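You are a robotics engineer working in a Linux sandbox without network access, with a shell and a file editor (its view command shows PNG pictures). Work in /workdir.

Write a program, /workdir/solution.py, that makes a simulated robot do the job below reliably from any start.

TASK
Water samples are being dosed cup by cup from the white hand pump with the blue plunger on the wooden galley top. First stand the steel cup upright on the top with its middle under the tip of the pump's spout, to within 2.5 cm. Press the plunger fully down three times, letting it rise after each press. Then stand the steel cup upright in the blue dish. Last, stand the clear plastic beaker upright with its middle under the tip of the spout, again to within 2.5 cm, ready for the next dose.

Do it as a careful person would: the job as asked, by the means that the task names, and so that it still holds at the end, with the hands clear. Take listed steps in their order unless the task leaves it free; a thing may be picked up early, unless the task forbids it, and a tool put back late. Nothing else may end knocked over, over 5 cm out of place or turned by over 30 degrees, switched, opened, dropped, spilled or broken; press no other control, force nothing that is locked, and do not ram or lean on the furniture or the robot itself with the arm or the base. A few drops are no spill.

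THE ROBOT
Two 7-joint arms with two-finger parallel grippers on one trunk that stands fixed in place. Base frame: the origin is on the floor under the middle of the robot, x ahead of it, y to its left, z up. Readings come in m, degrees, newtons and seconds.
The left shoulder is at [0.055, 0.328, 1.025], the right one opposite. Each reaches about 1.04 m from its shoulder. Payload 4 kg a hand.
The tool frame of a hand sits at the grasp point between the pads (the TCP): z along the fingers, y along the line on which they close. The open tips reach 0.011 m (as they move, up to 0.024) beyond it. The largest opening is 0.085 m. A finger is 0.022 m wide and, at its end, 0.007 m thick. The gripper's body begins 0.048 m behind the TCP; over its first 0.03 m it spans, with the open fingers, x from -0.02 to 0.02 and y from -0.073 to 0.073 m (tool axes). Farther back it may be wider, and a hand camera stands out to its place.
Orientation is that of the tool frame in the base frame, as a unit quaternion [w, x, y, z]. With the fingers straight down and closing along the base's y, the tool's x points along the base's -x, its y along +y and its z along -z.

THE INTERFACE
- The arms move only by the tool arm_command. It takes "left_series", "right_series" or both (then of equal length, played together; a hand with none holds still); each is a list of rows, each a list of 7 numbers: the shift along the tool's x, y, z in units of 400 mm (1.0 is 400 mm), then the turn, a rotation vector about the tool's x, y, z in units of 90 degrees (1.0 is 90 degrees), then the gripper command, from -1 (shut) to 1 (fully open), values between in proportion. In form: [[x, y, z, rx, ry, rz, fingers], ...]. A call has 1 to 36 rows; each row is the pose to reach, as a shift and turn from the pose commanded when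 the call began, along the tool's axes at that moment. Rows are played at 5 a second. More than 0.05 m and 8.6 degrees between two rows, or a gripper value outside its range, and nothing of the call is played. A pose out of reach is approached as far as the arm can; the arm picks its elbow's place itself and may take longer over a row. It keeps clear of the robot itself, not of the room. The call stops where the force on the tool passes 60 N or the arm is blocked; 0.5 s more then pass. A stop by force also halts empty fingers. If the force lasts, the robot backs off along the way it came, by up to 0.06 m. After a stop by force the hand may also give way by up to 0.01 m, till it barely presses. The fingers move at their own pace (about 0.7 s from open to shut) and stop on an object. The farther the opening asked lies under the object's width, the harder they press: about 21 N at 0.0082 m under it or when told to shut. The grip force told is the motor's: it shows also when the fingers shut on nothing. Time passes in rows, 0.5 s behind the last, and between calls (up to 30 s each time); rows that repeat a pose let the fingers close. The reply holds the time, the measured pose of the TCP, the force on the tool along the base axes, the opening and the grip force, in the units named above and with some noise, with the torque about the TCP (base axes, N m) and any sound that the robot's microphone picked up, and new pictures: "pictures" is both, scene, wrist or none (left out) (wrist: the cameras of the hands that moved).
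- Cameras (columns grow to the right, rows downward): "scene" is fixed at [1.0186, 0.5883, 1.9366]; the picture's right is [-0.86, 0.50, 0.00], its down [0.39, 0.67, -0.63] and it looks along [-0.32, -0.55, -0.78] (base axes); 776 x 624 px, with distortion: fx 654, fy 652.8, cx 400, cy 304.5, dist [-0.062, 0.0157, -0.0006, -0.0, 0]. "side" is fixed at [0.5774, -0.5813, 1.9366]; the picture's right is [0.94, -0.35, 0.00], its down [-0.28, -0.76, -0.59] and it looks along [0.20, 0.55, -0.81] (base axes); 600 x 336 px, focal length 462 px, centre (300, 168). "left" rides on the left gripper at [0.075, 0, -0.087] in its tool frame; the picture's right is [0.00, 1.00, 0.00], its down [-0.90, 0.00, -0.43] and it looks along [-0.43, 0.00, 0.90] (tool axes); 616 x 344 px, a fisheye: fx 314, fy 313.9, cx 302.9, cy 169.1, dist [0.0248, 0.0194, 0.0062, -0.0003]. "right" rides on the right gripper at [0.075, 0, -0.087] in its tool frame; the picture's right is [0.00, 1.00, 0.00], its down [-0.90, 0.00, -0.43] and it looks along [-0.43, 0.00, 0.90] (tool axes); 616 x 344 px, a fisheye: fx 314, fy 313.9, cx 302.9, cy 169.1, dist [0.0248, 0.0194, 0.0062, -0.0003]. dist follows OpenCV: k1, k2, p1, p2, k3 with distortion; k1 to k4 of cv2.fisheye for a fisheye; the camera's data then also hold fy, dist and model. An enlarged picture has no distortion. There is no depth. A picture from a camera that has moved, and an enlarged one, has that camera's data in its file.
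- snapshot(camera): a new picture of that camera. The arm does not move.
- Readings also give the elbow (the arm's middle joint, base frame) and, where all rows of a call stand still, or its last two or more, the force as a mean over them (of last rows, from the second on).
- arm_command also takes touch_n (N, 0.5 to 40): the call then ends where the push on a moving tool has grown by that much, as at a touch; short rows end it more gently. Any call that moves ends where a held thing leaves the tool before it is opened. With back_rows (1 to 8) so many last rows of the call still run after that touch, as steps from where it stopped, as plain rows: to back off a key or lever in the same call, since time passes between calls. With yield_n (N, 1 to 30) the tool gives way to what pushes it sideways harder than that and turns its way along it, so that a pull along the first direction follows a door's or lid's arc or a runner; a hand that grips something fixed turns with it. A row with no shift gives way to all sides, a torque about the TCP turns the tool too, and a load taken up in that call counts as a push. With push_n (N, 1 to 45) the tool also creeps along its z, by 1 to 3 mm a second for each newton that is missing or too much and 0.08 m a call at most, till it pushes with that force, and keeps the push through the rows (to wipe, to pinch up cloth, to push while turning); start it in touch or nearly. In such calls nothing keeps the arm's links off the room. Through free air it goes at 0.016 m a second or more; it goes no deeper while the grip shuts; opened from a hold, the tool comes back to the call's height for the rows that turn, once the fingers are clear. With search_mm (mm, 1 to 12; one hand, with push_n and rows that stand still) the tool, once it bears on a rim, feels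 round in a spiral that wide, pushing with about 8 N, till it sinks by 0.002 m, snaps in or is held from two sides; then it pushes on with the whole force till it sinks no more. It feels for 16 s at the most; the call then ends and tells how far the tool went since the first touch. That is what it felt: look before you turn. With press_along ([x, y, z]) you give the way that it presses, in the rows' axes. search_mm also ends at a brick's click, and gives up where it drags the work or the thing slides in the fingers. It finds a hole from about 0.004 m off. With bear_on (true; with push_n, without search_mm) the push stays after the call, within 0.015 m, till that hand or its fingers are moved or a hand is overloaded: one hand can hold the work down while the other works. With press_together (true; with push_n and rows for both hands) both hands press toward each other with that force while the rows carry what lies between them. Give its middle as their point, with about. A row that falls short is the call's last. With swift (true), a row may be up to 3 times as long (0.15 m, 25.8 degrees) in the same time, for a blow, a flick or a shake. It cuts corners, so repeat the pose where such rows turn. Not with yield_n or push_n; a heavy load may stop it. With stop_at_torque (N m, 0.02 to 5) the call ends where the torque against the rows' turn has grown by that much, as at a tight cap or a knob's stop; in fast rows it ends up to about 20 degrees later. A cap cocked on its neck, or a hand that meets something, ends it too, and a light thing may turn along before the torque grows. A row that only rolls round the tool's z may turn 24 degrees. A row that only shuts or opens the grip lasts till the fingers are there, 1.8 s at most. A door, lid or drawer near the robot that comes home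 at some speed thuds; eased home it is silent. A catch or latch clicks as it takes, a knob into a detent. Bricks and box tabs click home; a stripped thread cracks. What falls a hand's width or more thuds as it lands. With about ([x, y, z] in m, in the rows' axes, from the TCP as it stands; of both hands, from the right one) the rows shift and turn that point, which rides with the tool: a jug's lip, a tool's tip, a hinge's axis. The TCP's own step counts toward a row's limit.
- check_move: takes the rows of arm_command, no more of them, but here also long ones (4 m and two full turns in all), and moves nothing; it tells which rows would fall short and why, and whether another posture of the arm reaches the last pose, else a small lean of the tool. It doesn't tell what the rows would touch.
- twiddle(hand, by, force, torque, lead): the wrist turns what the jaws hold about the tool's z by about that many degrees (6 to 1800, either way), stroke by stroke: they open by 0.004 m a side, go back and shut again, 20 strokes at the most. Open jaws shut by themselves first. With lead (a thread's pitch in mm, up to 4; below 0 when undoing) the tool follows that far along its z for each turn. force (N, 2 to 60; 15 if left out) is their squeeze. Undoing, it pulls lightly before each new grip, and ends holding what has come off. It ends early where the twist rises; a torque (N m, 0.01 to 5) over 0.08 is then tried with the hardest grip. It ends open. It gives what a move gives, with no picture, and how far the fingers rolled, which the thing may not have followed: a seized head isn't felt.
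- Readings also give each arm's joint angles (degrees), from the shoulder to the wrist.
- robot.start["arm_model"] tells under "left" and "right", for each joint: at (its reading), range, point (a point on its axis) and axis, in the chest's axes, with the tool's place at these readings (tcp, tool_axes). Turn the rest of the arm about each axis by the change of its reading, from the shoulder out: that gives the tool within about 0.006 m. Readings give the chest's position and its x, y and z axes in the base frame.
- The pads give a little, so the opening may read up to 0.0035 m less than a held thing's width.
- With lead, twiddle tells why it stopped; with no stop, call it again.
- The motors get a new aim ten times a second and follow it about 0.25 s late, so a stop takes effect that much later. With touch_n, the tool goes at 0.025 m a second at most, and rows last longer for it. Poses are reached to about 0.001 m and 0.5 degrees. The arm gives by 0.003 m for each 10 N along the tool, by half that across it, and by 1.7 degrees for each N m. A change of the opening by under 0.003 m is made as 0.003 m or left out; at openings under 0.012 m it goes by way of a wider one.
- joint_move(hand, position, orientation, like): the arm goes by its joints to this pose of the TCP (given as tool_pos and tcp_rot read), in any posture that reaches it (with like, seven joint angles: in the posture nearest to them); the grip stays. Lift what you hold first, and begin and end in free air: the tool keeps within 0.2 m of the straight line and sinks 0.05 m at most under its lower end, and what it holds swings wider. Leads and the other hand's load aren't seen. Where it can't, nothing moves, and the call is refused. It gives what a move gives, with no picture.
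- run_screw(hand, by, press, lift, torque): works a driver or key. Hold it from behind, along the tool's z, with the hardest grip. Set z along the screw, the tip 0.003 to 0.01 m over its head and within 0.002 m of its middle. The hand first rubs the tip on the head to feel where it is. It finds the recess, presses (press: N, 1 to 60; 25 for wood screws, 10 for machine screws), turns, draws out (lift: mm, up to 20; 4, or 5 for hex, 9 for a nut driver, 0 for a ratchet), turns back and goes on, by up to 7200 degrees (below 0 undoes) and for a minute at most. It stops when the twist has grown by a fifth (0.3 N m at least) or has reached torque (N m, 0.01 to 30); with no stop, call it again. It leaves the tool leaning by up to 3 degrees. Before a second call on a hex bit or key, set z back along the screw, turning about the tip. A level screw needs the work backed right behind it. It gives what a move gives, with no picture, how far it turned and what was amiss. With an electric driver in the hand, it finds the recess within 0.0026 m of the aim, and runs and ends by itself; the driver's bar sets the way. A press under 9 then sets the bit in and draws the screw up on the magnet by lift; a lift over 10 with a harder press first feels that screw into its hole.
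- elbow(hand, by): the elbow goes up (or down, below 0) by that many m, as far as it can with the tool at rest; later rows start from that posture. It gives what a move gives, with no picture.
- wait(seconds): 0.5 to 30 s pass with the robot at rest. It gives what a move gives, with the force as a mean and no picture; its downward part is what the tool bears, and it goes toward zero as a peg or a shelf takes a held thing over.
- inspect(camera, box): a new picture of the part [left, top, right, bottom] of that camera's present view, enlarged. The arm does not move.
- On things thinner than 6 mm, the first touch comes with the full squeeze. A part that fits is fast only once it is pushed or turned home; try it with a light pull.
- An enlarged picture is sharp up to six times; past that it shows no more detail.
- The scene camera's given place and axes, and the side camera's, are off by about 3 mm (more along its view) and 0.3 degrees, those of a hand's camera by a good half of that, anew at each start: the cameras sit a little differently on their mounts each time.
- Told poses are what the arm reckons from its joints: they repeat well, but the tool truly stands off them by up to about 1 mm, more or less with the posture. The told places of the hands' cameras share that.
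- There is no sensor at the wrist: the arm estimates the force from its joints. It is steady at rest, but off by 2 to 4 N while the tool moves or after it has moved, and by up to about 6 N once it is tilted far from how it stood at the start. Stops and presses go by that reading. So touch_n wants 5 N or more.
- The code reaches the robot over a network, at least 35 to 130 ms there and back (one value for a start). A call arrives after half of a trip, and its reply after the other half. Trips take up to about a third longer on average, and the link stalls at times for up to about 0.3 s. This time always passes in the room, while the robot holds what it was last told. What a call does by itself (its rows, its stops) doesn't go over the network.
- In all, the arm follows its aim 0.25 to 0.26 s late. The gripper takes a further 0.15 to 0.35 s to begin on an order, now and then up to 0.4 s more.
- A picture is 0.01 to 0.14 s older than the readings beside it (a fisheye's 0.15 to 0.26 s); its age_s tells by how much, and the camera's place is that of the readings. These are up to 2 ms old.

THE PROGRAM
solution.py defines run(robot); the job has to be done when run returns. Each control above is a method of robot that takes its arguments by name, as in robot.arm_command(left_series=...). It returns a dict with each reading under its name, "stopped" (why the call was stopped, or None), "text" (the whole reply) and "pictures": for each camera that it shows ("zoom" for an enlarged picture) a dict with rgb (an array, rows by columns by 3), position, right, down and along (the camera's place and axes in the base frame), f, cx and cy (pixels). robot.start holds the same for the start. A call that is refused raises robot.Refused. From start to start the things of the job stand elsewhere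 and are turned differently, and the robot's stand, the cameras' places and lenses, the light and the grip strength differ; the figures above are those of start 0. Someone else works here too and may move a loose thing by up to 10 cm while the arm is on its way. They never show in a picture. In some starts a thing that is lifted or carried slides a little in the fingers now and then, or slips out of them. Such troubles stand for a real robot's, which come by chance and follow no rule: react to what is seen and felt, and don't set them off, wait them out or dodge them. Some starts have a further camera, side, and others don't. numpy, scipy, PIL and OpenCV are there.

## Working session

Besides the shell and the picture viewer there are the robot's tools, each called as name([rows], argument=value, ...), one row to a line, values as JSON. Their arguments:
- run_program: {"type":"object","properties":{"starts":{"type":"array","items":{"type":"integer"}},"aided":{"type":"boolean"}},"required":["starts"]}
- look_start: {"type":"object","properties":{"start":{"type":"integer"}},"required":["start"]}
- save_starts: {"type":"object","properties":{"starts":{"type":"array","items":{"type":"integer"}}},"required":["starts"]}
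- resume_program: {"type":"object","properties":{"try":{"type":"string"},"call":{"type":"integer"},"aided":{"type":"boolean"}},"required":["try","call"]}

Start 0 reads:
time: 0.0
left_tool_pos: [0.3739, 0.3351, 1.1297]
left_tcp_rot: [0.0, 0.0, 1.0, 0.0]
left_ft_force: [0.0, 0.0, 0.0]
left_moment: [0.0, 0.0, 0.0]
left_width: 0.0853
left_grip_force: 0.1
left_joint angles: [-108.8, -20.0, -78.2, 89.8, -19.6, 94.2, -150.2]
left_elbow: [0.0981, 0.185, 1.4181]
right_tool_pos: [0.4989, -0.3351, 1.1297]
right_tcp_rot: [0.001, 0.0, 1.0, 0.0]
right_ft_force: [0.0, 0.0, 0.0]
right_moment: [0.0, 0.0, 0.0]
right_width: 0.0853
right_grip_force: 0.0
right_joint angles: [37.0, 23.3, 61.3, 72.0, -20.4, 95.8, -159.9]
right_elbow: [0.2019, -0.2339, 1.4091]
chest position: [0.0, 0.0001, 1.0249]
chest axes: [[1.0, 0.0, 0.0], [0.0, 1.0, 0.0], [0.0, 0.0, 1.0]]
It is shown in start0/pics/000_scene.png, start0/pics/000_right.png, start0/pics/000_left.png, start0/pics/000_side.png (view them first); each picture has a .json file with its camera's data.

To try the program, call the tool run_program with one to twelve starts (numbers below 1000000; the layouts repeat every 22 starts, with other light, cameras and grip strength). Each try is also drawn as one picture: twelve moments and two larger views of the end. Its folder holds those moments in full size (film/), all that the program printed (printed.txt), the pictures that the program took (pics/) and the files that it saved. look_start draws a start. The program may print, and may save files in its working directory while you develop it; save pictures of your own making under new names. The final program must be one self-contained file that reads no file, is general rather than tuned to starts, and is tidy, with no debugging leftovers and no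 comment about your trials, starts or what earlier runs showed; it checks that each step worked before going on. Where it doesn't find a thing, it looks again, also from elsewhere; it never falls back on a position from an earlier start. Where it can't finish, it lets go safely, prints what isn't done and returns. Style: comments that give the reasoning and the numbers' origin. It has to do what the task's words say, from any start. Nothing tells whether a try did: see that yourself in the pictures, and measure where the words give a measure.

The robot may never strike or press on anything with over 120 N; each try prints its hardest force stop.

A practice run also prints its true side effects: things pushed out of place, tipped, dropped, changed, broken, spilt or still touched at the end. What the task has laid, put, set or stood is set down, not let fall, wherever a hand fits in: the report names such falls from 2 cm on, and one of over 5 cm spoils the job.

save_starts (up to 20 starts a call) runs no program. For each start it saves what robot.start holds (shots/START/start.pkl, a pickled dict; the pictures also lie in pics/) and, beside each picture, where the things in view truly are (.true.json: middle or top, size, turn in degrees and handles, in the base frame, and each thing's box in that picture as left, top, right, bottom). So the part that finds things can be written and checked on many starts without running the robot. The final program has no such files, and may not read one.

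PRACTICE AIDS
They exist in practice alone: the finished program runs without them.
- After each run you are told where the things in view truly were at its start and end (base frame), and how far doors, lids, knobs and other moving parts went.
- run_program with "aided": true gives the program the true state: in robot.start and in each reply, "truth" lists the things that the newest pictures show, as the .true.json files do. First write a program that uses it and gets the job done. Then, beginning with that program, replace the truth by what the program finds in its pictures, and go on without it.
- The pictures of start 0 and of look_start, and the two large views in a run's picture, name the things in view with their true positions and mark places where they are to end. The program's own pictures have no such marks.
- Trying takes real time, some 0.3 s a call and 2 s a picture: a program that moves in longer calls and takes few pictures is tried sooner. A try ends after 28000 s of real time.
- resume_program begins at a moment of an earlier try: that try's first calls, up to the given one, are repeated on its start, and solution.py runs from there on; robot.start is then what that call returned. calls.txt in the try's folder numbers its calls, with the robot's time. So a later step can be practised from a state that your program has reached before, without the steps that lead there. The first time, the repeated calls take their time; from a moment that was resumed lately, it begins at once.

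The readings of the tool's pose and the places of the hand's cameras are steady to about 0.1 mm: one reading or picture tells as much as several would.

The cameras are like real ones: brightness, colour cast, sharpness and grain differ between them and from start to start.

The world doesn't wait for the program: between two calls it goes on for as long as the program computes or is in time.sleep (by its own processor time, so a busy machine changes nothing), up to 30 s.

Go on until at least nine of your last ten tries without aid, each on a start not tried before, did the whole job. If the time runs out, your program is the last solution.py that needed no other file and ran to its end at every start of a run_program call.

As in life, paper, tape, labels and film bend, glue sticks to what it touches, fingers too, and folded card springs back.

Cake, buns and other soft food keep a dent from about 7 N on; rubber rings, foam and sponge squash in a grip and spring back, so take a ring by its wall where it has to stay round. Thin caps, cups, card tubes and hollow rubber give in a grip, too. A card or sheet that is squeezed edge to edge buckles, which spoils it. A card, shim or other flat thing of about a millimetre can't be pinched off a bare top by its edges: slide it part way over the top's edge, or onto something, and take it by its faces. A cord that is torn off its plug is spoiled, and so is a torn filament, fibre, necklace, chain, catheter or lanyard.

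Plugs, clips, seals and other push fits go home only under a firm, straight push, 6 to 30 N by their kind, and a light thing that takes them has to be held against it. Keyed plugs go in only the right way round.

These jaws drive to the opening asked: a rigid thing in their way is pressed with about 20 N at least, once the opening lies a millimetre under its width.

```bash
cd /workdir; ls -laR . | head -50; cat start0/pics/*.json; nproc; python3 -c "import sys,cv2,numpy,scipy; print(sys.version, cv2.__version__, numpy.__version__, scipy.__version__)"
```

```text
.:
total 16
drwxr-xr-x  4 agent agent 4096 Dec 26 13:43 .
drwxr-xr-x 22 root  root  4096 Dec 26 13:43 ..
drwxr-xr-x  2 agent agent 4096 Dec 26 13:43 pics
drwxr-xr-x  3 agent agent 4096 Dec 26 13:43 start0

./pics:
total 8
drwxr-xr-x 2 agent agent 4096 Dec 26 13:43 .
drwxr-xr-x 4 agent agent 4096 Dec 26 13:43 ..

./start0:
total 12
drwxr-xr-x 3 agent agent 4096 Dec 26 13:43 .
drwxr-xr-x 4 agent agent 4096 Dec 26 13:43 ..
drwxr-xr-x 2 agent agent 4096 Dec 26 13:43 pics

./start0/pics:
total 1636
drwxr-xr-x 2 agent agent   4096 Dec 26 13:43 .
drwxr-xr-x 3 agent agent   4096 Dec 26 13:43 ..
-rw-r--r-- 1 agent agent    271 Jan  1  1970 000_left.json
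-rw-r--r-- 1 agent agent 247170 Jan  1  1970 000_left.png
-rw-r--r-- 1 agent agent    272 Jan  1  1970 000_right.json
-rw-r--r-- 1 agent agent 288971 Jan  1  1970 000_right.png
-rw-r--r-- 1 agent agent    270 Jan  1  1970 000_scene.json
-rw-r--r-- 1 agent agent 711901 Jan  1  1970 000_scene.png
-rw-r--r-- 1 agent agent    199 Jan  1  1970 000_side.json
-rw-r--r-- 1 agent agent 395679 Jan  1  1970 000_side.png
{"position": [0.2987, 0.3359, 1.2176], "right": [0.0014, 1.0, 0.0024], "down": [0.9027, -0.0023, 0.4304], "along": [0.4304, 0.0016, -0.9027], "f": 314.0, "cx": 302.9, "cy": 169.1, "fy": 313.9, "dist": [0.0248, 0.0194, 0.0062, -0.0003], "model": "fisheye", "age_s": 0.166}{"position": [0.4236, -0.3345, 1.2175], "right": [0.0007, 1.0, 0.0014], "down": [0.9021, -0.0012, 0.4316], "along": [0.4316, 0.0009, -0.9021], "f": 314.0, "cx": 302.9, "cy": 169.1, "fy": 313.9, "dist": [0.0248, 0.0194, 0.0062, -0.0003], "model": "fisheye", "age_s": 0.194}{"position": [1.0186, 0.5883, 1.9366], "right": [-0.8637, 0.504, 0.0], "down": [0.3906, 0.6693, -0.632], "along": [-0.3185, -0.5459, -0.775], "f": 654.0, "cx": 400.0, "cy": 304.5, "fy": 652.8, "dist": [-0.062, 0.0157, -0.0006, -0.0, 0], "model": "radial", "age_s": 0.08}{"position": [0.5774, -0.5813, 1.9366], "right": [0.9368, -0.3499, 0.0], "down": [-0.2836, -0.7593, -0.5857], "along": [0.2049, 0.5486, -0.8106], "f": 461.6, "cx": 300.0, "cy": 168.0, "age_s": 0.086}2
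3.13.15 (main, Aug  5 2026, 12:25:43) [GCC 15.3.0] 4.12.0 2.3.5 1.16.1
```

View /workdir/start0/pics/000_scene.png

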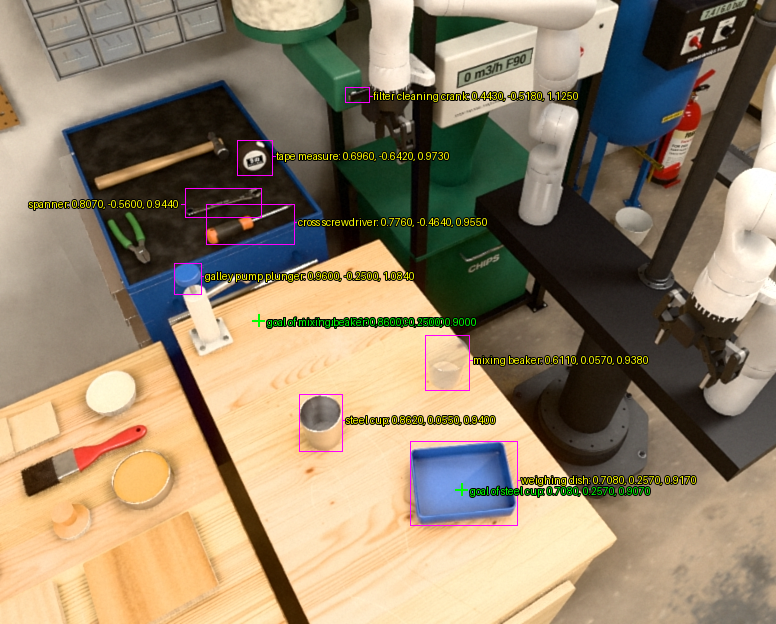

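View /workdir/start0/pics/000_right.png

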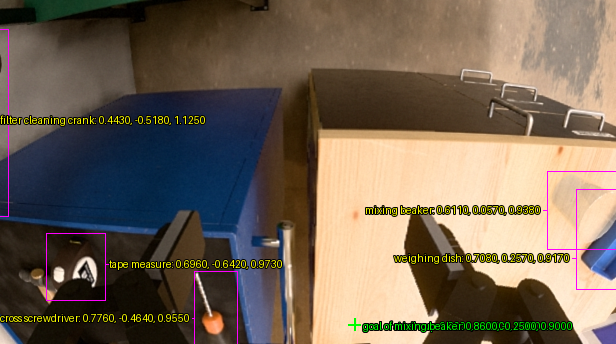

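View /workdir/start0/pics/000_left.png

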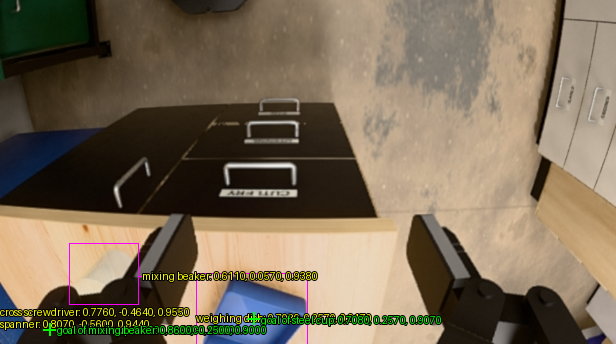

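View /workdir/start0/pics/000_side.png

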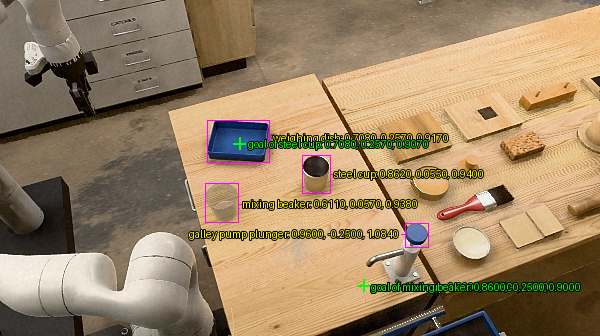

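save_starts(starts=[0,1,2,3,4,5,6,7,8,9,10,11,12,13,14,15,16,17,18,19])

```text
shots/0: start.pkl, pics/000_scene.true.json, pics/000_right.true.json, pics/000_left.true.json, pics/000_side.true.json
shots/1: start.pkl, pics/000_scene.true.json, pics/000_right.true.json, pics/000_left.true.json, pics/000_side.true.json
shots/2: start.pkl, pics/000_scene.true.json, pics/000_right.true.json, pics/000_left.true.json, pics/000_side.true.json
shots/3: start.pkl, pics/000_scene.true.json, pics/000_right.true.json, pics/000_left.true.json, pics/000_side.true.json
shots/4: start.pkl, pics/000_scene.true.json, pics/000_right.true.json, pics/000_left.true.json, pics/000_side.true.json
shots/5: start.pkl, pics/000_scene.true.json, pics/000_right.true.json, pics/000_left.true.json, pics/000_side.true.json
shots/6: start.pkl, pics/000_scene.true.json, pics/000_right.true.json, pics/000_left.true.json, pics/000_side.true.json
shots/7: start.pkl, pics/000_scene.true.json, pics/000_right.true.json, pics/000_left.true.json, pics/000_side.true.json
shots/8: start.pkl, pics/000_scene.true.json, pics/000_right.true.json, pics/000_left.true.json, pics/000_side.true.json
shots/9: start.pkl, pics/000_scene.true.json, pics/000_right.true.json, pics/000_left.true.json, pics/000_side.true.json
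shots/10: start.pkl, pics/000_scene.true.json, pics/000_right.true.json, pics/000_left.true.json, pics/000_side.true.json
shots/11: start.pkl, pics/000_scene.true.json, pics/000_right.true.json, pics/000_left.true.json, pics/000_side.true.json
shots/12: start.pkl, pics/000_scene.true.json, pics/000_right.true.json, pics/000_left.true.json, pics/000_side.true.json
shots/13: start.pkl, pics/000_scene.true.json, pics/000_right.true.json, pics/000_left.true.json, pics/000_side.true.json
shots/14: start.pkl, pics/000_scene.true.json, pics/000_right.true.json, pics/000_left.true.json, pics/000_side.true.json
shots/15: start.pkl, pics/000_scene.true.json, pics/000_right.true.json, pics/000_left.true.json, pics/000_side.true.json
shots/16: start.pkl, pics/000_scene.true.json, pics/000_right.true.json, pics/000_left.true.json, pics/000_side.true.json
shots/17: start.pkl, pics/000_scene.true.json, pics/000_right.true.json, pics/000_left.true.json, pics/000_side.true.json
shots/18: start.pkl, pics/000_scene.true.json, pics/000_right.true.json, pics/000_left.true.json, pics/000_side.true.json
shots/19: start.pkl, pics/000_scene.true.json, pics/000_right.true.json, pics/000_left.true.json, pics/000_side.true.json
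```

save_starts(starts=[20,21,22,23,24,25,26,27,28,29,30,31,32,33,34,35,36,37,38,39])

```text
shots/20: start.pkl, pics/000_scene.true.json, pics/000_right.true.json, pics/000_left.true.json, pics/000_side.true.json
shots/21: start.pkl, pics/000_scene.true.json, pics/000_right.true.json, pics/000_left.true.json, pics/000_side.true.json
shots/22: start.pkl, pics/000_scene.true.json, pics/000_right.true.json, pics/000_left.true.json, pics/000_side.true.json
shots/23: start.pkl, pics/000_scene.true.json, pics/000_right.true.json, pics/000_left.true.json, pics/000_side.true.json
shots/24: start.pkl, pics/000_scene.true.json, pics/000_right.true.json, pics/000_left.true.json, pics/000_side.true.json
shots/25: start.pkl, pics/000_scene.true.json, pics/000_right.true.json, pics/000_left.true.json, pics/000_side.true.json
shots/26: start.pkl, pics/000_scene.true.json, pics/000_right.true.json, pics/000_left.true.json, pics/000_side.true.json
shots/27: start.pkl, pics/000_scene.true.json, pics/000_right.true.json, pics/000_left.true.json, pics/000_side.true.json
shots/28: start.pkl, pics/000_scene.true.json, pics/000_right.true.json, pics/000_left.true.json, pics/000_side.true.json
shots/29: start.pkl, pics/000_scene.true.json, pics/000_right.true.json, pics/000_left.true.json, pics/000_side.true.json
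shots/30: start.pkl, pics/000_scene.true.json, pics/000_right.true.json, pics/000_left.true.json, pics/000_side.true.json
shots/31: start.pkl, pics/000_scene.true.json, pics/000_right.true.json, pics/000_left.true.json, pics/000_side.true.json
shots/32: start.pkl, pics/000_scene.true.json, pics/000_right.true.json, pics/000_left.true.json, pics/000_side.true.json
shots/33: start.pkl, pics/000_scene.true.json, pics/000_right.true.json, pics/000_left.true.json, pics/000_side.true.json
shots/34: start.pkl, pics/000_scene.true.json, pics/000_right.true.json, pics/000_left.true.json, pics/000_side.true.json
shots/35: start.pkl, pics/000_scene.true.json, pics/000_right.true.json, pics/000_left.true.json, pics/000_side.true.json
shots/36: start.pkl, pics/000_scene.true.json, pics/000_right.true.json, pics/000_left.true.json, pics/000_side.true.json
shots/37: start.pkl, pics/000_scene.true.json, pics/000_right.true.json, pics/000_left.true.json, pics/000_side.true.json
shots/38: start.pkl, pics/000_scene.true.json, pics/000_right.true.json, pics/000_left.true.json, pics/000_side.true.json
shots/39: start.pkl, pics/000_scene.true.json, pics/000_right.true.json, pics/000_left.true.json, pics/000_side.true.json
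```

```bash
cd /workdir; ls -R shots/0; cat shots/0/pics/000_scene.true.json; echo; python3 -c "
import pickle
s=pickle.load(open('shots/0/start.pkl','rb'))
for k,v in s.items():
    if k=='pictures':
        for c,p in v.items(): print(c,{a:(b if a!='rgb' else b.shape) for a,b in p.items()})
    else: print(k,':',v)
"
```

```text
shots/0:
pics
start.pkl

shots/0/pics:
000_left.json
000_left.png
000_left.true.json
000_right.json
000_right.png
000_right.true.json
000_scene.json
000_scene.png
000_scene.true.json
000_side.json
000_side.png
000_side.true.json
{"time_s": 0.0, "things": [{"name": "steel cup", "centre": [0.862, 0.055, 0.94], "size": [0.072, 0.07, 0.08], "yaw": -42.0, "tilt": 0, "foot_top_z": [0.9, 0.98], "box": [299, 394, 342, 451]}, {"name": "galley top", "top": [0.78, 0.07, 0.9], "size": [0.72, 0.42], "yaw": -90.0}, {"name": "galley pump plunger", "centre": [0.96, -0.25, 1.084], "handles": [[0.96, -0.25, 1.095]], "moves": "slides", "axis": [0.0, 0.0, -1.0], "now": -0.0, "shut_open": [0.0, 0.03], "box": [174, 263, 201, 294]}, {"name": "weighing dish", "centre": [0.708, 0.257, 0.917], "size": [0.12, 0.16, 0.035], "yaw": -115.0, "tilt": 0, "foot_top_z": [0.9, 0.935], "box": [410, 441, 517, 525]}, {"name": "mixing beaker", "centre": [0.611, 0.057, 0.938], "size": [0.08, 0.078, 0.075], "yaw": -175.0, "tilt": 0, "foot_top_z": [0.9, 0.975], "box": [425, 335, 469, 390]}, {"name": "filter cleaning crank", "centre": [0.443, -0.518, 1.125], "handles": [[0.42, -0.492, 1.125]], "moves": "turns", "axis": [0.0, -1.0, 0.0], "pivot": [0.48, -0.55, 1.125], "now": 0.0, "shut_open": [0.0, 360.0], "box": [345, 87, 369, 102]}, {"name": "cross screwdriver", "centre": [0.776, -0.464, 0.955], "size": [0.204, 0.034, 0.031], "yaw": -176.0, "tilt": 0, "foot_top_z": [0.94, 0.971], "handles":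 [[0.833, -0.46, 0.955]], "box": [206, 204, 294, 244]}, {"name": "tape measure", "centre": [0.696, -0.642, 0.973], "size": [0.072, 0.032, 0.067], "yaw": 175.0, "tilt": 1, "foot_top_z": [0.94, 1.007], "box": [237, 140, 272, 175]}, {"name": "spanner", "centre": [0.807, -0.56, 0.944], "size": [0.174, 0.03, 0.009], "yaw": 175.0, "tilt": 1, "foot_top_z": [0.938, 0.949], "handles": [[0.806, -0.559, 0.944]], "box": [185, 188, 261, 217]}]}
stopped : None
text : time: 0.0
left_tool_pos: [0.3739, 0.3351, 1.1297]
left_tcp_rot: [0.0, 0.0, 1.0, 0.0]
left_ft_force: [0.0, 0.0, 0.0]
left_moment: [0.0, 0.0, 0.0]
left_width: 0.0853
left_grip_force: 0.1
left_joint angles: [-108.8, -20.0, -78.2, 89.8, -19.6, 94.2, -150.2]
left_elbow: [0.0981, 0.185, 1.4181]
right_tool_pos: [0.4989, -0.3351, 1.1297]
right_tcp_rot: [0.001, 0.0, 1.0, 0.0]
right_ft_force: [0.0, 0.0, 0.0]
right_moment: [0.0, 0.0, 0.0]
right_width: 0.0853
right_grip_force: 0.0
right_joint angles: [37.0, 23.3, 61.3, 72.0, -20.4, 95.8, -159.9]
right_elbow: [0.2019, -0.2339, 1.4091]
chest position: [0.0, 0.0001, 1.0249]
chest axes: [[1.0, 0.0, 0.0], [0.0, 1.0, 0.0], [0.0, 0.0, 1.0]]
time : 0.0
left_tool_pos : [0.3739, 0.3351, 1.1297]
left_tcp_rot : [0.0, 0.0, 1.0, 0.0]
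left_ft_force : [0.0, 0.0, 0.0]
left_moment : [0.0, 0.0, 0.0]
left_width : 0.0853
left_grip_force : 0.1
left_joint angles : [-108.8, -20.0, -78.2, 89.8, -19.6, 94.2, -150.2]
left_elbow : [0.0981, 0.185, 1.4181]
right_tool_pos : [0.4989, -0.3351, 1.1297]
right_tcp_rot : [0.001, 0.0, 1.0, 0.0]
right_ft_force : [0.0, 0.0, 0.0]
right_moment : [0.0, 0.0, 0.0]
right_width : 0.0853
right_grip_force : 0.0
right_joint angles : [37.0, 23.3, 61.3, 72.0, -20.4, 95.8, -159.9]
right_elbow : [0.2019, -0.2339, 1.4091]
chest position : [0.0, 0.0001, 1.0249]
chest axes : [[1.0, 0.0, 0.0], [0.0, 1.0, 0.0], [0.0, 0.0, 1.0]]
scene {'position': array([1.0186, 0.5883, 1.9366]), 'right': array([-0.8637,  0.504 ,  0.    ]), 'down': array([ 0.3906,  0.6693, -0.632 ]), 'along': array([-0.3185, -0.5459, -0.775 ]), 'f': 654.0, 'cx': 400.0, 'cy': 304.5, 'fy': 652.8, 'dist': array([-0.062 ,  0.0157, -0.0006, -0.    ,  0.    ]), 'model': 'radial', 'age_s': 0.08, 'rgb': (624, 776, 3)}
right {'position': array([ 0.4236, -0.3345,  1.2175]), 'right': array([7.0e-04, 1.0e+00, 1.4e-03]), 'down': array([ 0.9021, -0.0012,  0.4316]), 'along': array([ 4.316e-01,  9.000e-04, -9.021e-01]), 'f': 314.0, 'cx': 302.9, 'cy': 169.1, 'fy': 313.9, 'dist': array([ 0.0248,  0.0194,  0.0062, -0.0003]), 'model': 'fisheye', 'age_s': 0.194, 'rgb': (344, 616, 3)}
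left {'position': array([0.2987, 0.3359, 1.2176]), 'right': array([0.0014, 1.    , 0.0024]), 'down': array([ 0.9027, -0.0023,  0.4304]), 'along': array([ 0.4304,  0.0016, -0.9027]), 'f': 314.0, 'cx': 302.9, 'cy': 169.1, 'fy': 313.9, 'dist': array([ 0.0248,  0.0194,  0.0062, -0.0003]), 'model': 'fisheye', 'age_s': 0.166, 'rgb': (344, 616, 3)}
side {'position': array([ 0.5774, -0.5813,  1.9366]), 'right': array([ 0.9368, -0.3499,  0.    ]), 'down': array([-0.2836, -0.7593, -0.5857]), 'along': array([ 0.2049,  0.5486, -0.8106]), 'f': 461.6, 'cx': 300.0, 'cy': 168.0, 'age_s': 0.086, 'rgb': (336, 600, 3)}
arm_model : {'left': {'at': [-108.8, -20.02, -78.19, 89.75, -19.62, 94.22, -150.15], 'range': [[-175.0, 175.0], [-126.0, 126.0], [-175.0, 175.0], [2.0, 145.0], [-175.0, 175.0], [-117.0, 117.0], [-175.0, 175.0]], 'point': [[0.06, 0.33, -0.1284], [0.0549, 0.3283, 0.0], [0.0721, 0.258, 0.1977], [0.0984, 0.1847, 0.3932], [0.2818, 0.283, 0.4065], [0.3736, 0.3354, 0.4144], [0.3737, 0.3353, 0.2469]], 'axis': [[0.0, 0.0, -1.0], [-0.9467, -0.3222, 0.0], [0.1103, -0.324, 0.9396], [-0.4901, 0.8047, 0.3351], [0.8651, 0.4961, 0.0741], [-0.4975, 0.8675, 0.0003], [0.0003, 0.0005, -1.0]], 'slides': [False, False, False, False, False, False, False], 'tcp': [0.3737, 0.3354, 0.1049], 'tool_axes': [[-1.0, 0.0003, -0.0003], [0.0003, 1.0, 0.0005], [0.0003, 0.0005, -1.0]]}, 'right': {'at': [36.97, 23.31, 61.32, 71.99, -20.43, 95.84, -159.92], 'range': [[-175.0, 175.0], [-126.0, 126.0], [-175.0, 175.0], [2.0, 145.0], [-175.0, 175.0], [-117.0, 117.0], [-175.0, 175.0]], 'point': [[0.06, -0.33, -0.1284], [0.0632, -0.3343, 0.0], [0.1336, -0.2893, 0.1932], [0.2024, -0.2337, 0.3842], [0.3994, -0.2992, 0.4035], [0.4984, -0.3352, 0.4145], [0.4987, -0.3351, 0.247]], 'axis': [[0.0, 0.0, 1.0], [-0.6014, 0.799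, 0.0], [-0.3162, -0.238, -0.9184], [0.3551, 0.868, -0.3471], [-0.9344, 0.3409, -0.1034], [0.3427, 0.9394, 0.0], [-0.0016, 0.0006, 1.0]], 'slides': [False, False, False, False, False, False, False], 'tcp': [0.499, -0.3352, 0.105], 'tool_axes': [[-1.0, -0.0007, -0.0016], [-0.0006, 1.0, -0.0006], [0.0016, -0.0006, -1.0]]}}
```

```bash
cd /workdir; cat > summ.py <<'E'
import pickle,json,sys,glob
import numpy as np
for i in range(40):
    s=pickle.load(open(f'shots/{i}/start.pkl','rb'))
    th={}
    for c in s['pictures']:
        for t in json.load(open(f'shots/{i}/pics/000_{c}.true.json'))['things']:
            th.setdefault(t['name'],t)
    print('==',i,list(s['pictures']),'L',s['left_tool_pos'],'R',s['right_tool_pos'],'chest',s['chest position'], s['pictures']['scene']['position'], s['pictures']['scene']['rgb'].shape, s['pictures']['scene']['f'])
    if i<24:
      for n in ['steel cup','mixing beaker','weighing dish','galley pump plunger','galley top']:
        t=th.get(n)
        if t: print('   ',n,t.get('centre',t.get('top')),t.get('size'),t.get('yaw'),t.get('handles',''),t.get('shut_open',''))
        else: print('   ',n,'MISSING')
      print('    others',[k for k in th if k not in ['steel cup','mixing beaker','weighing dish','galley pump plunger','galley top']])
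E
python3 summ.py
```

```text
== 0 ['scene', 'right', 'left', 'side'] L [0.3739, 0.3351, 1.1297] R [0.4989, -0.3351, 1.1297] chest [0.0, 0.0001, 1.0249] [1.0186 0.5883 1.9366] (624, 776, 3) 654.0
    steel cup [0.862, 0.055, 0.94] [0.072, 0.07, 0.08] -42.0  
    mixing beaker [0.611, 0.057, 0.938] [0.08, 0.078, 0.075] -175.0  
    weighing dish [0.708, 0.257, 0.917] [0.12, 0.16, 0.035] -115.0  
    galley pump plunger [0.96, -0.25, 1.084] None None [[0.96, -0.25, 1.095]] [0.0, 0.03]
    galley top [0.78, 0.07, 0.9] [0.72, 0.42] -90.0  
    others ['filter cleaning crank', 'cross screwdriver', 'tape measure', 'spanner']
== 1 ['scene', 'right', 'left', 'side'] L [0.3736, 0.3351, 1.1294] R [0.1636, -0.6555, 1.1294] chest [-0.0, 0.0001, 1.025] [ 1.4108 -0.7315  2.2134] (624, 776, 3) 715.3
    steel cup [0.492, -0.612, 0.94] [0.072, 0.07, 0.08] 7.0  
    mixing beaker [0.257, -0.683, 0.938] [0.08, 0.078, 0.075] 31.0  
    weighing dish [0.616, -0.235, 0.917] [0.12, 0.16, 0.035] -64.0  
    galley pump plunger [0.467, -0.891, 1.084] None None [[0.467, -0.891, 1.095]] [0.0, 0.03]
    galley top [0.566, -0.537, 0.9] [0.72, 0.42] -135.0  
    others ['filter cleaning crank', 'cross screwdriver', 'spanner', 'tape measure']
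== 2 ['scene', 'right', 'left', 'side'] L [0.3748, 0.3359, 1.1293] R [0.3636, -0.2577, 0.9203] chest [0.0, -0.0001, 1.0249] [1.2246 0.5185 1.9338] (624, 776, 3) 755.4
    steel cup [0.663, 0.307, 0.94] [0.072, 0.07, 0.08] -73.0  
    mixing beaker [0.771, 0.576, 0.938] [0.08, 0.078, 0.075] 173.0  
    weighing dish [0.526, 0.611, 0.917] [0.12, 0.16, 0.035] 112.0  
    galley pump plunger [0.891, 0.467, 1.084] None None [[0.891, 0.467, 1.095]] [0.0, 0.03]
    galley top [0.537, 0.566, 0.9] [0.72, 0.42] -45.0  
    others ['dust extractor start button', 'dust extractor stop button', 'filter cleaning crank']
== 3 ['scene', 'right', 'left', 'side'] L [0.3732, 0.3353, 1.1293] R [0.3739, -0.3363, 1.1289] chest [-0.0001, 0.0003, 1.0248] [ 1.0597 -0.7658  1.6757] (624, 776, 3) 632.3
    steel cup [0.632, -0.071, 0.94] [0.072, 0.07, 0.08] 96.0  
    mixing beaker [0.88, -0.011, 0.938] [0.08, 0.078, 0.075] 68.0  
    weighing dish [0.787, 0.266, 0.917] [0.12, 0.16, 0.035] -64.0  
    galley pump plunger [0.96, -0.3, 1.084] None None [[0.96, -0.3, 1.095]] [0.0, 0.03]
    galley top [0.78, 0.02, 0.9] [0.72, 0.42] -90.0  
    others ['filter cleaning crank', 'dust extractor start button']
== 4 ['scene', 'right', 'left', 'side'] L [0.3741, 0.3344, 1.1296] R [0.3736, -0.3353, 1.1293] chest [-0.0002, -0.0001, 1.0247] [1.4289 0.4406 1.7006] (624, 776, 3) 644.1
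    steel cup [0.916, 0.032, 0.94] [0.072, 0.07, 0.08] -96.0  
    mixing beaker [0.613, -0.128, 0.938] [0.08, 0.078, 0.075] 41.0  
    weighing dish [0.831, 0.244, 0.917] [0.12, 0.16, 0.035] -59.0  
    galley pump plunger [0.96, -0.3, 1.084] None None [[0.96, -0.3, 1.095]] [0.0, 0.03]
    galley top [0.78, 0.02, 0.9] [0.72, 0.42] -90.0  
    others ['filter cleaning crank', 'dust extractor start button']
== 5 ['scene', 'right', 'left', 'side'] L [0.3736, 0.3354, 1.1292] R [0.374, -0.3356, 1.129] chest [0.0001, 0.0001, 1.0247] [1.2797 0.2034 1.961 ] (624, 776, 3) 634.2
    steel cup [0.724, 0.036, 0.94] [0.072, 0.07, 0.08] 20.0  
    mixing beaker [0.751, -0.306, 0.938] [0.08, 0.078, 0.075] 175.0  
    weighing dish [0.926, -0.034, 0.917] [0.12, 0.16, 0.035] -94.0  
    galley pump plunger [0.96, -0.3, 1.084] None None [[0.96, -0.3, 1.095]] [0.0, 0.03]
    galley top [0.78, 0.02, 0.9] [0.72, 0.42] -90.0  
    others ['filter cleaning crank', 'dust extractor start button']
== 6 ['scene', 'right', 'left', 'side'] L [0.3739, 0.3347, 1.1294] R [0.3734, -0.3351, 1.1293] chest [-0.0001, 0.0, 1.0249] [1.1316 0.6872 1.7526] (624, 776, 3) 640.1
    steel cup [0.675, -0.092, 0.94] [0.072, 0.07, 0.08] 121.0  
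    mixing beaker [0.749, -0.314, 0.938] [0.08, 0.078, 0.075] 81.0  
    weighing dish [0.943, 0.074, 0.917] [0.12, 0.16, 0.035] 30.0  
    galley pump plunger [0.96, -0.3, 1.084] None None [[0.96, -0.3, 1.095]] [0.0, 0.03]
    galley top [0.78, 0.02, 0.9] [0.72, 0.42] -90.0  
    others ['filter cleaning crank', 'dust extractor start button']
== 7 ['scene', 'right', 'left', 'side'] L [0.3737, 0.3346, 1.1289] R [0.3741, -0.3354, 1.1289] chest [-0.0, 0.0, 1.0247] [1.2175 0.4195 1.9284] (624, 776, 3) 621.8
    steel cup [0.768, -0.011, 0.94] [0.072, 0.07, 0.08] 99.0  
    mixing beaker [0.897, -0.025, 0.938] [0.08, 0.078, 0.075] 76.0  
    weighing dish [0.696, 0.242, 0.917] [0.12, 0.16, 0.035] -22.0  
    galley pump plunger [0.96, -0.3, 1.084] None None [[0.96, -0.3, 1.095]] [0.0, 0.03]
    galley top [0.78, 0.02, 0.9] [0.72, 0.42] -90.0  
    others ['filter cleaning crank', 'dust extractor start button']
== 8 ['scene', 'right', 'left', 'side'] L [0.3744, 0.335, 1.1296] R [0.3732, -0.3347, 1.129] chest [-0.0002, 0.0, 1.0247] [ 0.7531 -0.7987  1.7678] (624, 776, 3) 670.9
    steel cup [0.592, -0.01, 0.94] [0.072, 0.07, 0.08] -36.0  
    mixing beaker [0.789, -0.139, 0.938] [0.08, 0.078, 0.075] 56.0  
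    weighing dish [0.732, 0.185, 0.917] [0.12, 0.16, 0.035] -127.0  
    galley pump plunger [0.96, -0.3, 1.084] None None [[0.96, -0.3, 1.095]] [0.0, 0.03]
    galley top [0.78, 0.02, 0.9] [0.72, 0.42] -90.0  
    others ['filter cleaning crank']
== 9 ['scene', 'right', 'left', 'side'] L [0.3743, 0.3353, 1.1294] R [0.3645, -0.2574, 0.9204] chest [0.0, -0.0, 1.0248] [1.2982 0.6592 1.7789] (624, 776, 3) 658.7
    steel cup [0.498, 0.423, 0.94] [0.072, 0.07, 0.08] 129.0  
    mixing beaker [0.672, 0.327, 0.938] [0.08, 0.078, 0.075] -65.0  
    weighing dish [0.428, 0.838, 0.917] [0.12, 0.16, 0.035] 93.0  
    galley pump plunger [0.891, 0.467, 1.084] None None [[0.891, 0.467, 1.095]] [0.0, 0.03]
    galley top [0.537, 0.566, 0.9] [0.72, 0.42] -45.0  
    others ['dust extractor start button', 'dust extractor stop button', 'filter cleaning crank']
== 10 ['scene', 'right', 'left', 'side'] L [0.3741, 0.3353, 1.1297] R [0.3634, -0.2582, 0.9199] chest [0.0001, 0.0, 1.0248] [1.2635 0.1213 1.8623] (624, 776, 3) 796.2
    steel cup [0.52, 0.573, 0.94] [0.072, 0.07, 0.08] 55.0  
    mixing beaker [0.597, 0.286, 0.938] [0.08, 0.078, 0.075] 143.0  
    weighing dish [0.533, 0.772, 0.917] [0.12, 0.16, 0.035] -118.0  
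    galley pump plunger [0.891, 0.467, 1.084] None None [[0.891, 0.467, 1.095]] [0.0, 0.03]
    galley top [0.537, 0.566, 0.9] [0.72, 0.42] -45.0  
    others ['filter cleaning crank']
== 11 ['scene', 'right', 'left', 'side'] L [0.3738, 0.3353, 1.1294] R [0.373, -0.3356, 1.1286] chest [-0.0002, 0.0003, 1.0249] [ 0.946  -0.7905  1.7107] (624, 776, 3) 663.1
    steel cup [0.612, 0.011, 0.94] [0.072, 0.07, 0.08] 24.0  
    mixing beaker [0.587, -0.12, 0.938] [0.08, 0.078, 0.075] 76.0  
    weighing dish [0.779, 0.012, 0.917] [0.12, 0.16, 0.035] -21.0  
    galley pump plunger [0.96, -0.3, 1.084] None None [[0.96, -0.3, 1.095]] [0.0, 0.03]
    galley top [0.78, 0.02, 0.9] [0.72, 0.42] -90.0  
    others ['filter cleaning crank']
== 12 ['scene', 'right', 'left', 'side'] L [0.3738, 0.3355, 1.1295] R [0.3736, -0.3352, 1.1287] chest [0.0001, -0.0001, 1.0247] [0.4138 0.5708 1.9249] (624, 776, 3) 680.6
    steel cup [0.482, -0.378, 0.94] [0.072, 0.07, 0.08] -29.0  
    mixing beaker [0.709, -0.487, 0.938] [0.08, 0.078, 0.075] 6.0  
    weighing dish [0.752, -0.18, 0.917] [0.12, 0.16, 0.035] 83.0  
    galley pump plunger [0.537, -0.82, 1.084] None None [[0.537, -0.82, 1.095]] [0.0, 0.03]
    galley top [0.636, -0.467, 0.9] [0.72, 0.42] -135.0  
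    others []
== 13 ['scene', 'right', 'left', 'side'] L [0.3738, 0.3358, 1.1291] R [0.3732, -0.3356, 1.1293] chest [-0.0001, -0.0001, 1.0247] [0.9589 0.7042 1.8597] (624, 776, 3) 623.4
    steel cup [0.779, 0.064, 0.94] [0.072, 0.07, 0.08] 89.0  
    mixing beaker [0.697, -0.122, 0.938] [0.08, 0.078, 0.075] -24.0  
    weighing dish [0.719, 0.23, 0.917] [0.12, 0.16, 0.035] 87.0  
    galley pump plunger [0.96, -0.3, 1.084] None None [[0.96, -0.3, 1.095]] [0.0, 0.03]
    galley top [0.78, 0.02, 0.9] [0.72, 0.42] -90.0  
    others ['filter cleaning crank', 'dust extractor start button']
== 14 ['scene', 'right', 'left', 'side'] L [0.3732, 0.3349, 1.1289] R [0.3734, -0.3356, 1.1293] chest [-0.0001, -0.0002, 1.0248] [ 0.9694 -0.7748  1.7201] (624, 776, 3) 649.8
    steel cup [0.638, -0.146, 0.94] [0.072, 0.07, 0.08] 84.0  
    mixing beaker [0.732, -0.287, 0.938] [0.08, 0.078, 0.075] 159.0  
    weighing dish [0.822, 0.23, 0.917] [0.12, 0.16, 0.035] 119.0  
    galley pump plunger [0.96, -0.3, 1.084] None None [[0.96, -0.3, 1.095]] [0.0, 0.03]
    galley top [0.78, 0.02, 0.9] [0.72, 0.42] -90.0  
    others ['filter cleaning crank']
== 15 ['scene', 'right', 'left', 'side'] L [0.3733, 0.335, 1.1294] R [0.3737, -0.3353, 1.1295] chest [0.0001, 0.0, 1.0249] [ 1.3652 -0.4734  1.7237] (624, 776, 3) 646.0
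    steel cup [0.683, -0.179, 0.94] [0.072, 0.07, 0.08] 175.0  
    mixing beaker [0.587, -0.29, 0.938] [0.08, 0.078, 0.075] -161.0  
    weighing dish [0.827, 0.151, 0.917] [0.12, 0.16, 0.035] -157.0  
    galley pump plunger [0.96, -0.3, 1.084] None None [[0.96, -0.3, 1.095]] [0.0, 0.03]
    galley top [0.78, 0.02, 0.9] [0.72, 0.42] -90.0  
    others ['filter cleaning crank', 'dust extractor start button']
== 16 ['scene', 'right', 'left', 'side'] L [0.3732, 0.3356, 1.1295] R [0.3743, -0.3352, 1.1291] chest [-0.0001, 0.0001, 1.025] [ 1.0974 -0.6432  1.8078] (624, 776, 3) 606.4
    steel cup [0.883, 0.192, 0.94] [0.072, 0.07, 0.08] 2.0  
    mixing beaker [0.866, -0.151, 0.938] [0.08, 0.078, 0.075] -118.0  
    weighing dish [0.719, 0.245, 0.917] [0.12, 0.16, 0.035] -104.0  
    galley pump plunger [0.96, -0.3, 1.084] None None [[0.96, -0.3, 1.095]] [0.0, 0.03]
    galley top [0.78, 0.02, 0.9] [0.72, 0.42] -90.0  
    others ['filter cleaning crank']
== 17 ['scene', 'right', 'left', 'side'] L [0.3738, 0.3355, 1.1298] R [0.3736, -0.336, 1.1296] chest [0.0002, -0.0, 1.0246] [0.94   0.6991 1.8721] (624, 776, 3) 617.8
    steel cup [0.663, -0.052, 0.94] [0.072, 0.07, 0.08] -157.0  
    mixing beaker [0.711, -0.231, 0.938] [0.08, 0.078, 0.075] 106.0  
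    weighing dish [0.788, 0.123, 0.917] [0.12, 0.16, 0.035] -4.0  
    galley pump plunger [0.96, -0.3, 1.084] None None [[0.96, -0.3, 1.095]] [0.0, 0.03]
    galley top [0.78, 0.02, 0.9] [0.72, 0.42] -90.0  
    others ['filter cleaning crank']
== 18 ['scene', 'right', 'left', 'side'] L [0.3731, 0.3345, 1.1296] R [0.3741, -0.3355, 1.1292] chest [0.0001, 0.0001, 1.0246] [ 1.2706 -0.5192  1.7868] (624, 776, 3) 630.9
    steel cup [0.836, -0.1, 0.94] [0.072, 0.07, 0.08] 141.0  
    mixing beaker [0.585, -0.304, 0.938] [0.08, 0.078, 0.075] -8.0  
    weighing dish [0.88, 0.071, 0.917] [0.12, 0.16, 0.035] -147.0  
    galley pump plunger [0.96, -0.3, 1.084] None None [[0.96, -0.3, 1.095]] [0.0, 0.03]
    galley top [0.78, 0.02, 0.9] [0.72, 0.42] -90.0  
    others ['filter cleaning crank', 'dust extractor start button']
== 19 ['scene', 'right', 'left', 'side'] L [0.3735, 0.3357, 1.1298] R [0.3733, -0.3355, 1.1293] chest [-0.0001, 0.0002, 1.0249] [1.322  0.263  1.9136] (624, 776, 3) 634.1
    steel cup [0.665, -0.017, 0.94] [0.072, 0.07, 0.08] -91.0  
    mixing beaker [0.784, -0.037, 0.938] [0.08, 0.078, 0.075] -102.0  
    weighing dish [0.844, 0.204, 0.917] [0.12, 0.16, 0.035] -38.0  
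    galley pump plunger [0.96, -0.3, 1.084] None None [[0.96, -0.3, 1.095]] [0.0, 0.03]
    galley top [0.78, 0.02, 0.9] [0.72, 0.42] -90.0  
    others ['filter cleaning crank', 'dust extractor start button']
== 20 ['scene', 'right', 'left', 'side'] L [0.3737, 0.3353, 1.1298] R [0.373, -0.3353, 1.1287] chest [-0.0, 0.0, 1.0247] [1.3334 0.4439 1.8146] (624, 776, 3) 628.4
    steel cup [0.686, -0.105, 0.94] [0.072, 0.07, 0.08] -14.0  
    mixing beaker [0.805, -0.143, 0.938] [0.08, 0.078, 0.075] -70.0  
    weighing dish [0.911, 0.172, 0.917] [0.12, 0.16, 0.035] -87.0  
    galley pump plunger [0.96, -0.3, 1.084] None None [[0.96, -0.3, 1.095]] [0.0, 0.03]
    galley top [0.78, 0.02, 0.9] [0.72, 0.42] -90.0  
    others ['filter cleaning crank', 'dust extractor start button']
== 21 ['scene', 'right', 'left', 'side'] L [0.3736, 0.3357, 1.1298] R [0.3736, -0.3357, 1.1294] chest [-0.0001, -0.0001, 1.0249] [1.0763 0.7419 1.7013] (624, 776, 3) 633.1
    steel cup [0.656, -0.24, 0.94] [0.072, 0.07, 0.08] 13.0  
    mixing beaker [0.66, -0.342, 0.938] [0.08, 0.078, 0.075] -90.0  
    weighing dish [0.658, 0.172, 0.917] [0.12, 0.16, 0.035] -53.0  
    galley pump plunger [0.96, -0.3, 1.084] None None [[0.96, -0.3, 1.095]] [0.0, 0.03]
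    galley top [0.78, 0.02, 0.9] [0.72, 0.42] -90.0  
    others ['filter cleaning crank']
== 22 ['scene', 'right', 'left', 'side'] L [0.3739, 0.3356, 1.1297] R [0.3729, -0.3365, 1.1288] chest [-0.0, 0.0002, 1.0247] [1.4858 0.3611 1.6615] (624, 776, 3) 675.5
    steel cup [0.862, 0.055, 0.94] [0.072, 0.07, 0.08] -42.0  
    mixing beaker [0.611, 0.057, 0.938] [0.08, 0.078, 0.075] -175.0  
    weighing dish [0.708, 0.257, 0.917] [0.12, 0.16, 0.035] -115.0  
    galley pump plunger [0.96, -0.25, 1.084] None None [[0.96, -0.25, 1.095]] [0.0, 0.03]
    galley top [0.78, 0.07, 0.9] [0.72, 0.42] -90.0  
    others ['filter cleaning crank', 'dust extractor start button']
== 23 ['scene', 'right', 'left', 'side'] L [0.3738, 0.3357, 1.129] R [0.1641, -0.6556, 1.1298] chest [0.0001, 0.0, 1.0248] [ 0.8866 -1.132   1.8207] (624, 776, 3) 633.6
    steel cup [0.492, -0.612, 0.94] [0.072, 0.07, 0.08] 7.0  
    mixing beaker [0.257, -0.683, 0.938] [0.08, 0.078, 0.075] 31.0  
    weighing dish [0.616, -0.235, 0.917] [0.12, 0.16, 0.035] -64.0  
    galley pump plunger [0.467, -0.891, 1.084] None None [[0.467, -0.891, 1.095]] [0.0, 0.03]
    galley top [0.566, -0.537, 0.9] [0.72, 0.42] -135.0  
    others ['filter cleaning crank', 'cross screwdriver', 'spanner', 'tape measure']
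== 24 ['scene', 'right', 'left', 'side'] L [0.374, 0.3349, 1.1288] R [0.3644, -0.2572, 0.9199] chest [-0.0001, -0.0, 1.0248] [-0.1374  0.8912  2.0129] (624, 776, 3) 574.2
== 25 ['scene', 'right', 'left', 'side'] L [0.3738, 0.3351, 1.1292] R [0.3729, -0.3354, 1.1293] chest [0.0, 0.0, 1.025] [ 0.8288 -0.6892  1.8746] (624, 776, 3) 665.1
== 26 ['scene', 'right', 'left', 'side'] L [0.3735, 0.3349, 1.1291] R [0.3737, -0.3346, 1.1293] chest [-0.0001, 0.0001, 1.0248] [ 0.8398 -0.7272  1.8308] (624, 776, 3) 677.4
== 27 ['scene', 'right', 'left', 'side'] L [0.373, 0.3352, 1.1292] R [0.3733, -0.3353, 1.1289] chest [0.0001, 0.0, 1.0248] [1.2138 0.6875 1.6957] (624, 776, 3) 644.8
== 28 ['scene', 'right', 'left', 'side'] L [0.3745, 0.3354, 1.1293] R [0.3736, -0.3361, 1.129] chest [-0.0002, -0.0, 1.0247] [1.2963 0.6331 2.2014] (624, 776, 3) 805.1
== 29 ['scene', 'right', 'left', 'side'] L [0.3733, 0.3358, 1.1293] R [0.3737, -0.3355, 1.1293] chest [0.0, 0.0, 1.0246] [ 1.0861 -0.7408  1.6935] (624, 776, 3) 617.5
== 30 ['scene', 'right', 'left', 'side'] L [0.3737, 0.3355, 1.1294] R [0.3735, -0.3355, 1.1293] chest [-0.0002, -0.0001, 1.0247] [ 1.0433 -0.7332  2.2505] (624, 776, 3) 769.7
== 31 ['scene', 'right', 'left', 'side'] L [0.4994, 0.3347, 1.1294] R [0.3637, -0.2577, 0.9204] chest [-0.0, 0.0001, 1.0248] [1.4374 0.1473 2.201 ] (624, 776, 3) 805.1
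== 32 ['scene', 'right', 'left', 'side'] L [0.3736, 0.3351, 1.1294] R [0.3634, -0.2582, 0.9207] chest [0.0001, -0.0001, 1.0248] [1.261  0.5747 1.8735] (624, 776, 3) 697.2
== 33 ['scene', 'right', 'left', 'side'] L [0.3735, 0.3353, 1.1295] R [0.3733, -0.3358, 1.1292] chest [-0.0001, -0.0002, 1.0248] [1.2683 0.3962 1.902 ] (624, 776, 3) 625.5
== 34 ['scene', 'right', 'left', 'side'] L [0.3729, 0.3357, 1.1291] R [0.3735, -0.3352, 1.1294] chest [0.0001, -0.0, 1.0248] [ 1.2712 -0.3163  1.9451] (624, 776, 3) 516.9
== 35 ['scene', 'right', 'left', 'side'] L [0.374, 0.3353, 1.1292] R [0.3736, -0.3352, 1.1295] chest [-0.0001, -0.0, 1.0248] [1.1868 0.3089 1.9979] (624, 776, 3) 617.1
== 36 ['scene', 'right', 'left', 'side'] L [0.3735, 0.3353, 1.1292] R [0.3727, -0.3361, 1.1288] chest [0.0002, -0.0003, 1.0246] [ 1.3997 -0.0195  1.88  ] (624, 776, 3) 756.4
== 37 ['scene', 'right', 'left', 'side'] L [0.374, 0.3352, 1.1296] R [0.374, -0.3352, 1.1293] chest [-0.0001, -0.0001, 1.0247] [1.1793 0.4665 1.9285] (624, 776, 3) 622.4
== 38 ['scene', 'right', 'left', 'side'] L [0.3735, 0.3355, 1.1294] R [0.3739, -0.3353, 1.1293] chest [0.0001, -0.0001, 1.025] [1.2609 0.1933 1.981 ] (624, 776, 3) 634.5
== 39 ['scene', 'right', 'left', 'side'] L [0.3735, 0.3351, 1.1292] R [0.3733, -0.3357, 1.1293] chest [0.0002, -0.0002, 1.0247] [ 0.694  -0.7127  1.8656] (624, 776, 3) 689.8
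```

```bash
cd /workdir; mkdir -p v; cat > mont.py <<'E'
import pickle,cv2,numpy as np,sys
def mont(ims,cols,w,h):
    out=[]
    for im,l in ims:
        im=cv2.resize(im,(w,h),interpolation=cv2.INTER_AREA).copy()
        cv2.putText(im,str(l),(5,20),0,0.7,(255,255,0),2); out.append(im)
    while len(out)%cols: out.append(np.zeros((h,w,3),np.uint8))
    return np.vstack([np.hstack(out[i:i+cols]) for i in range(0,len(out),cols)])
if __name__=='__main__':
  for k in range(4):
    ims=[(pickle.load(open(f'shots/{i}/start.pkl','rb'))['pictures']['scene']['rgb'],i) for i in range(6*k,6*k+6)]
    cv2.imwrite(f'v/m{k}.png',mont(ims,3,640,515)[...,::-1])
E
python3 mont.py
```

```text
(no output)
```

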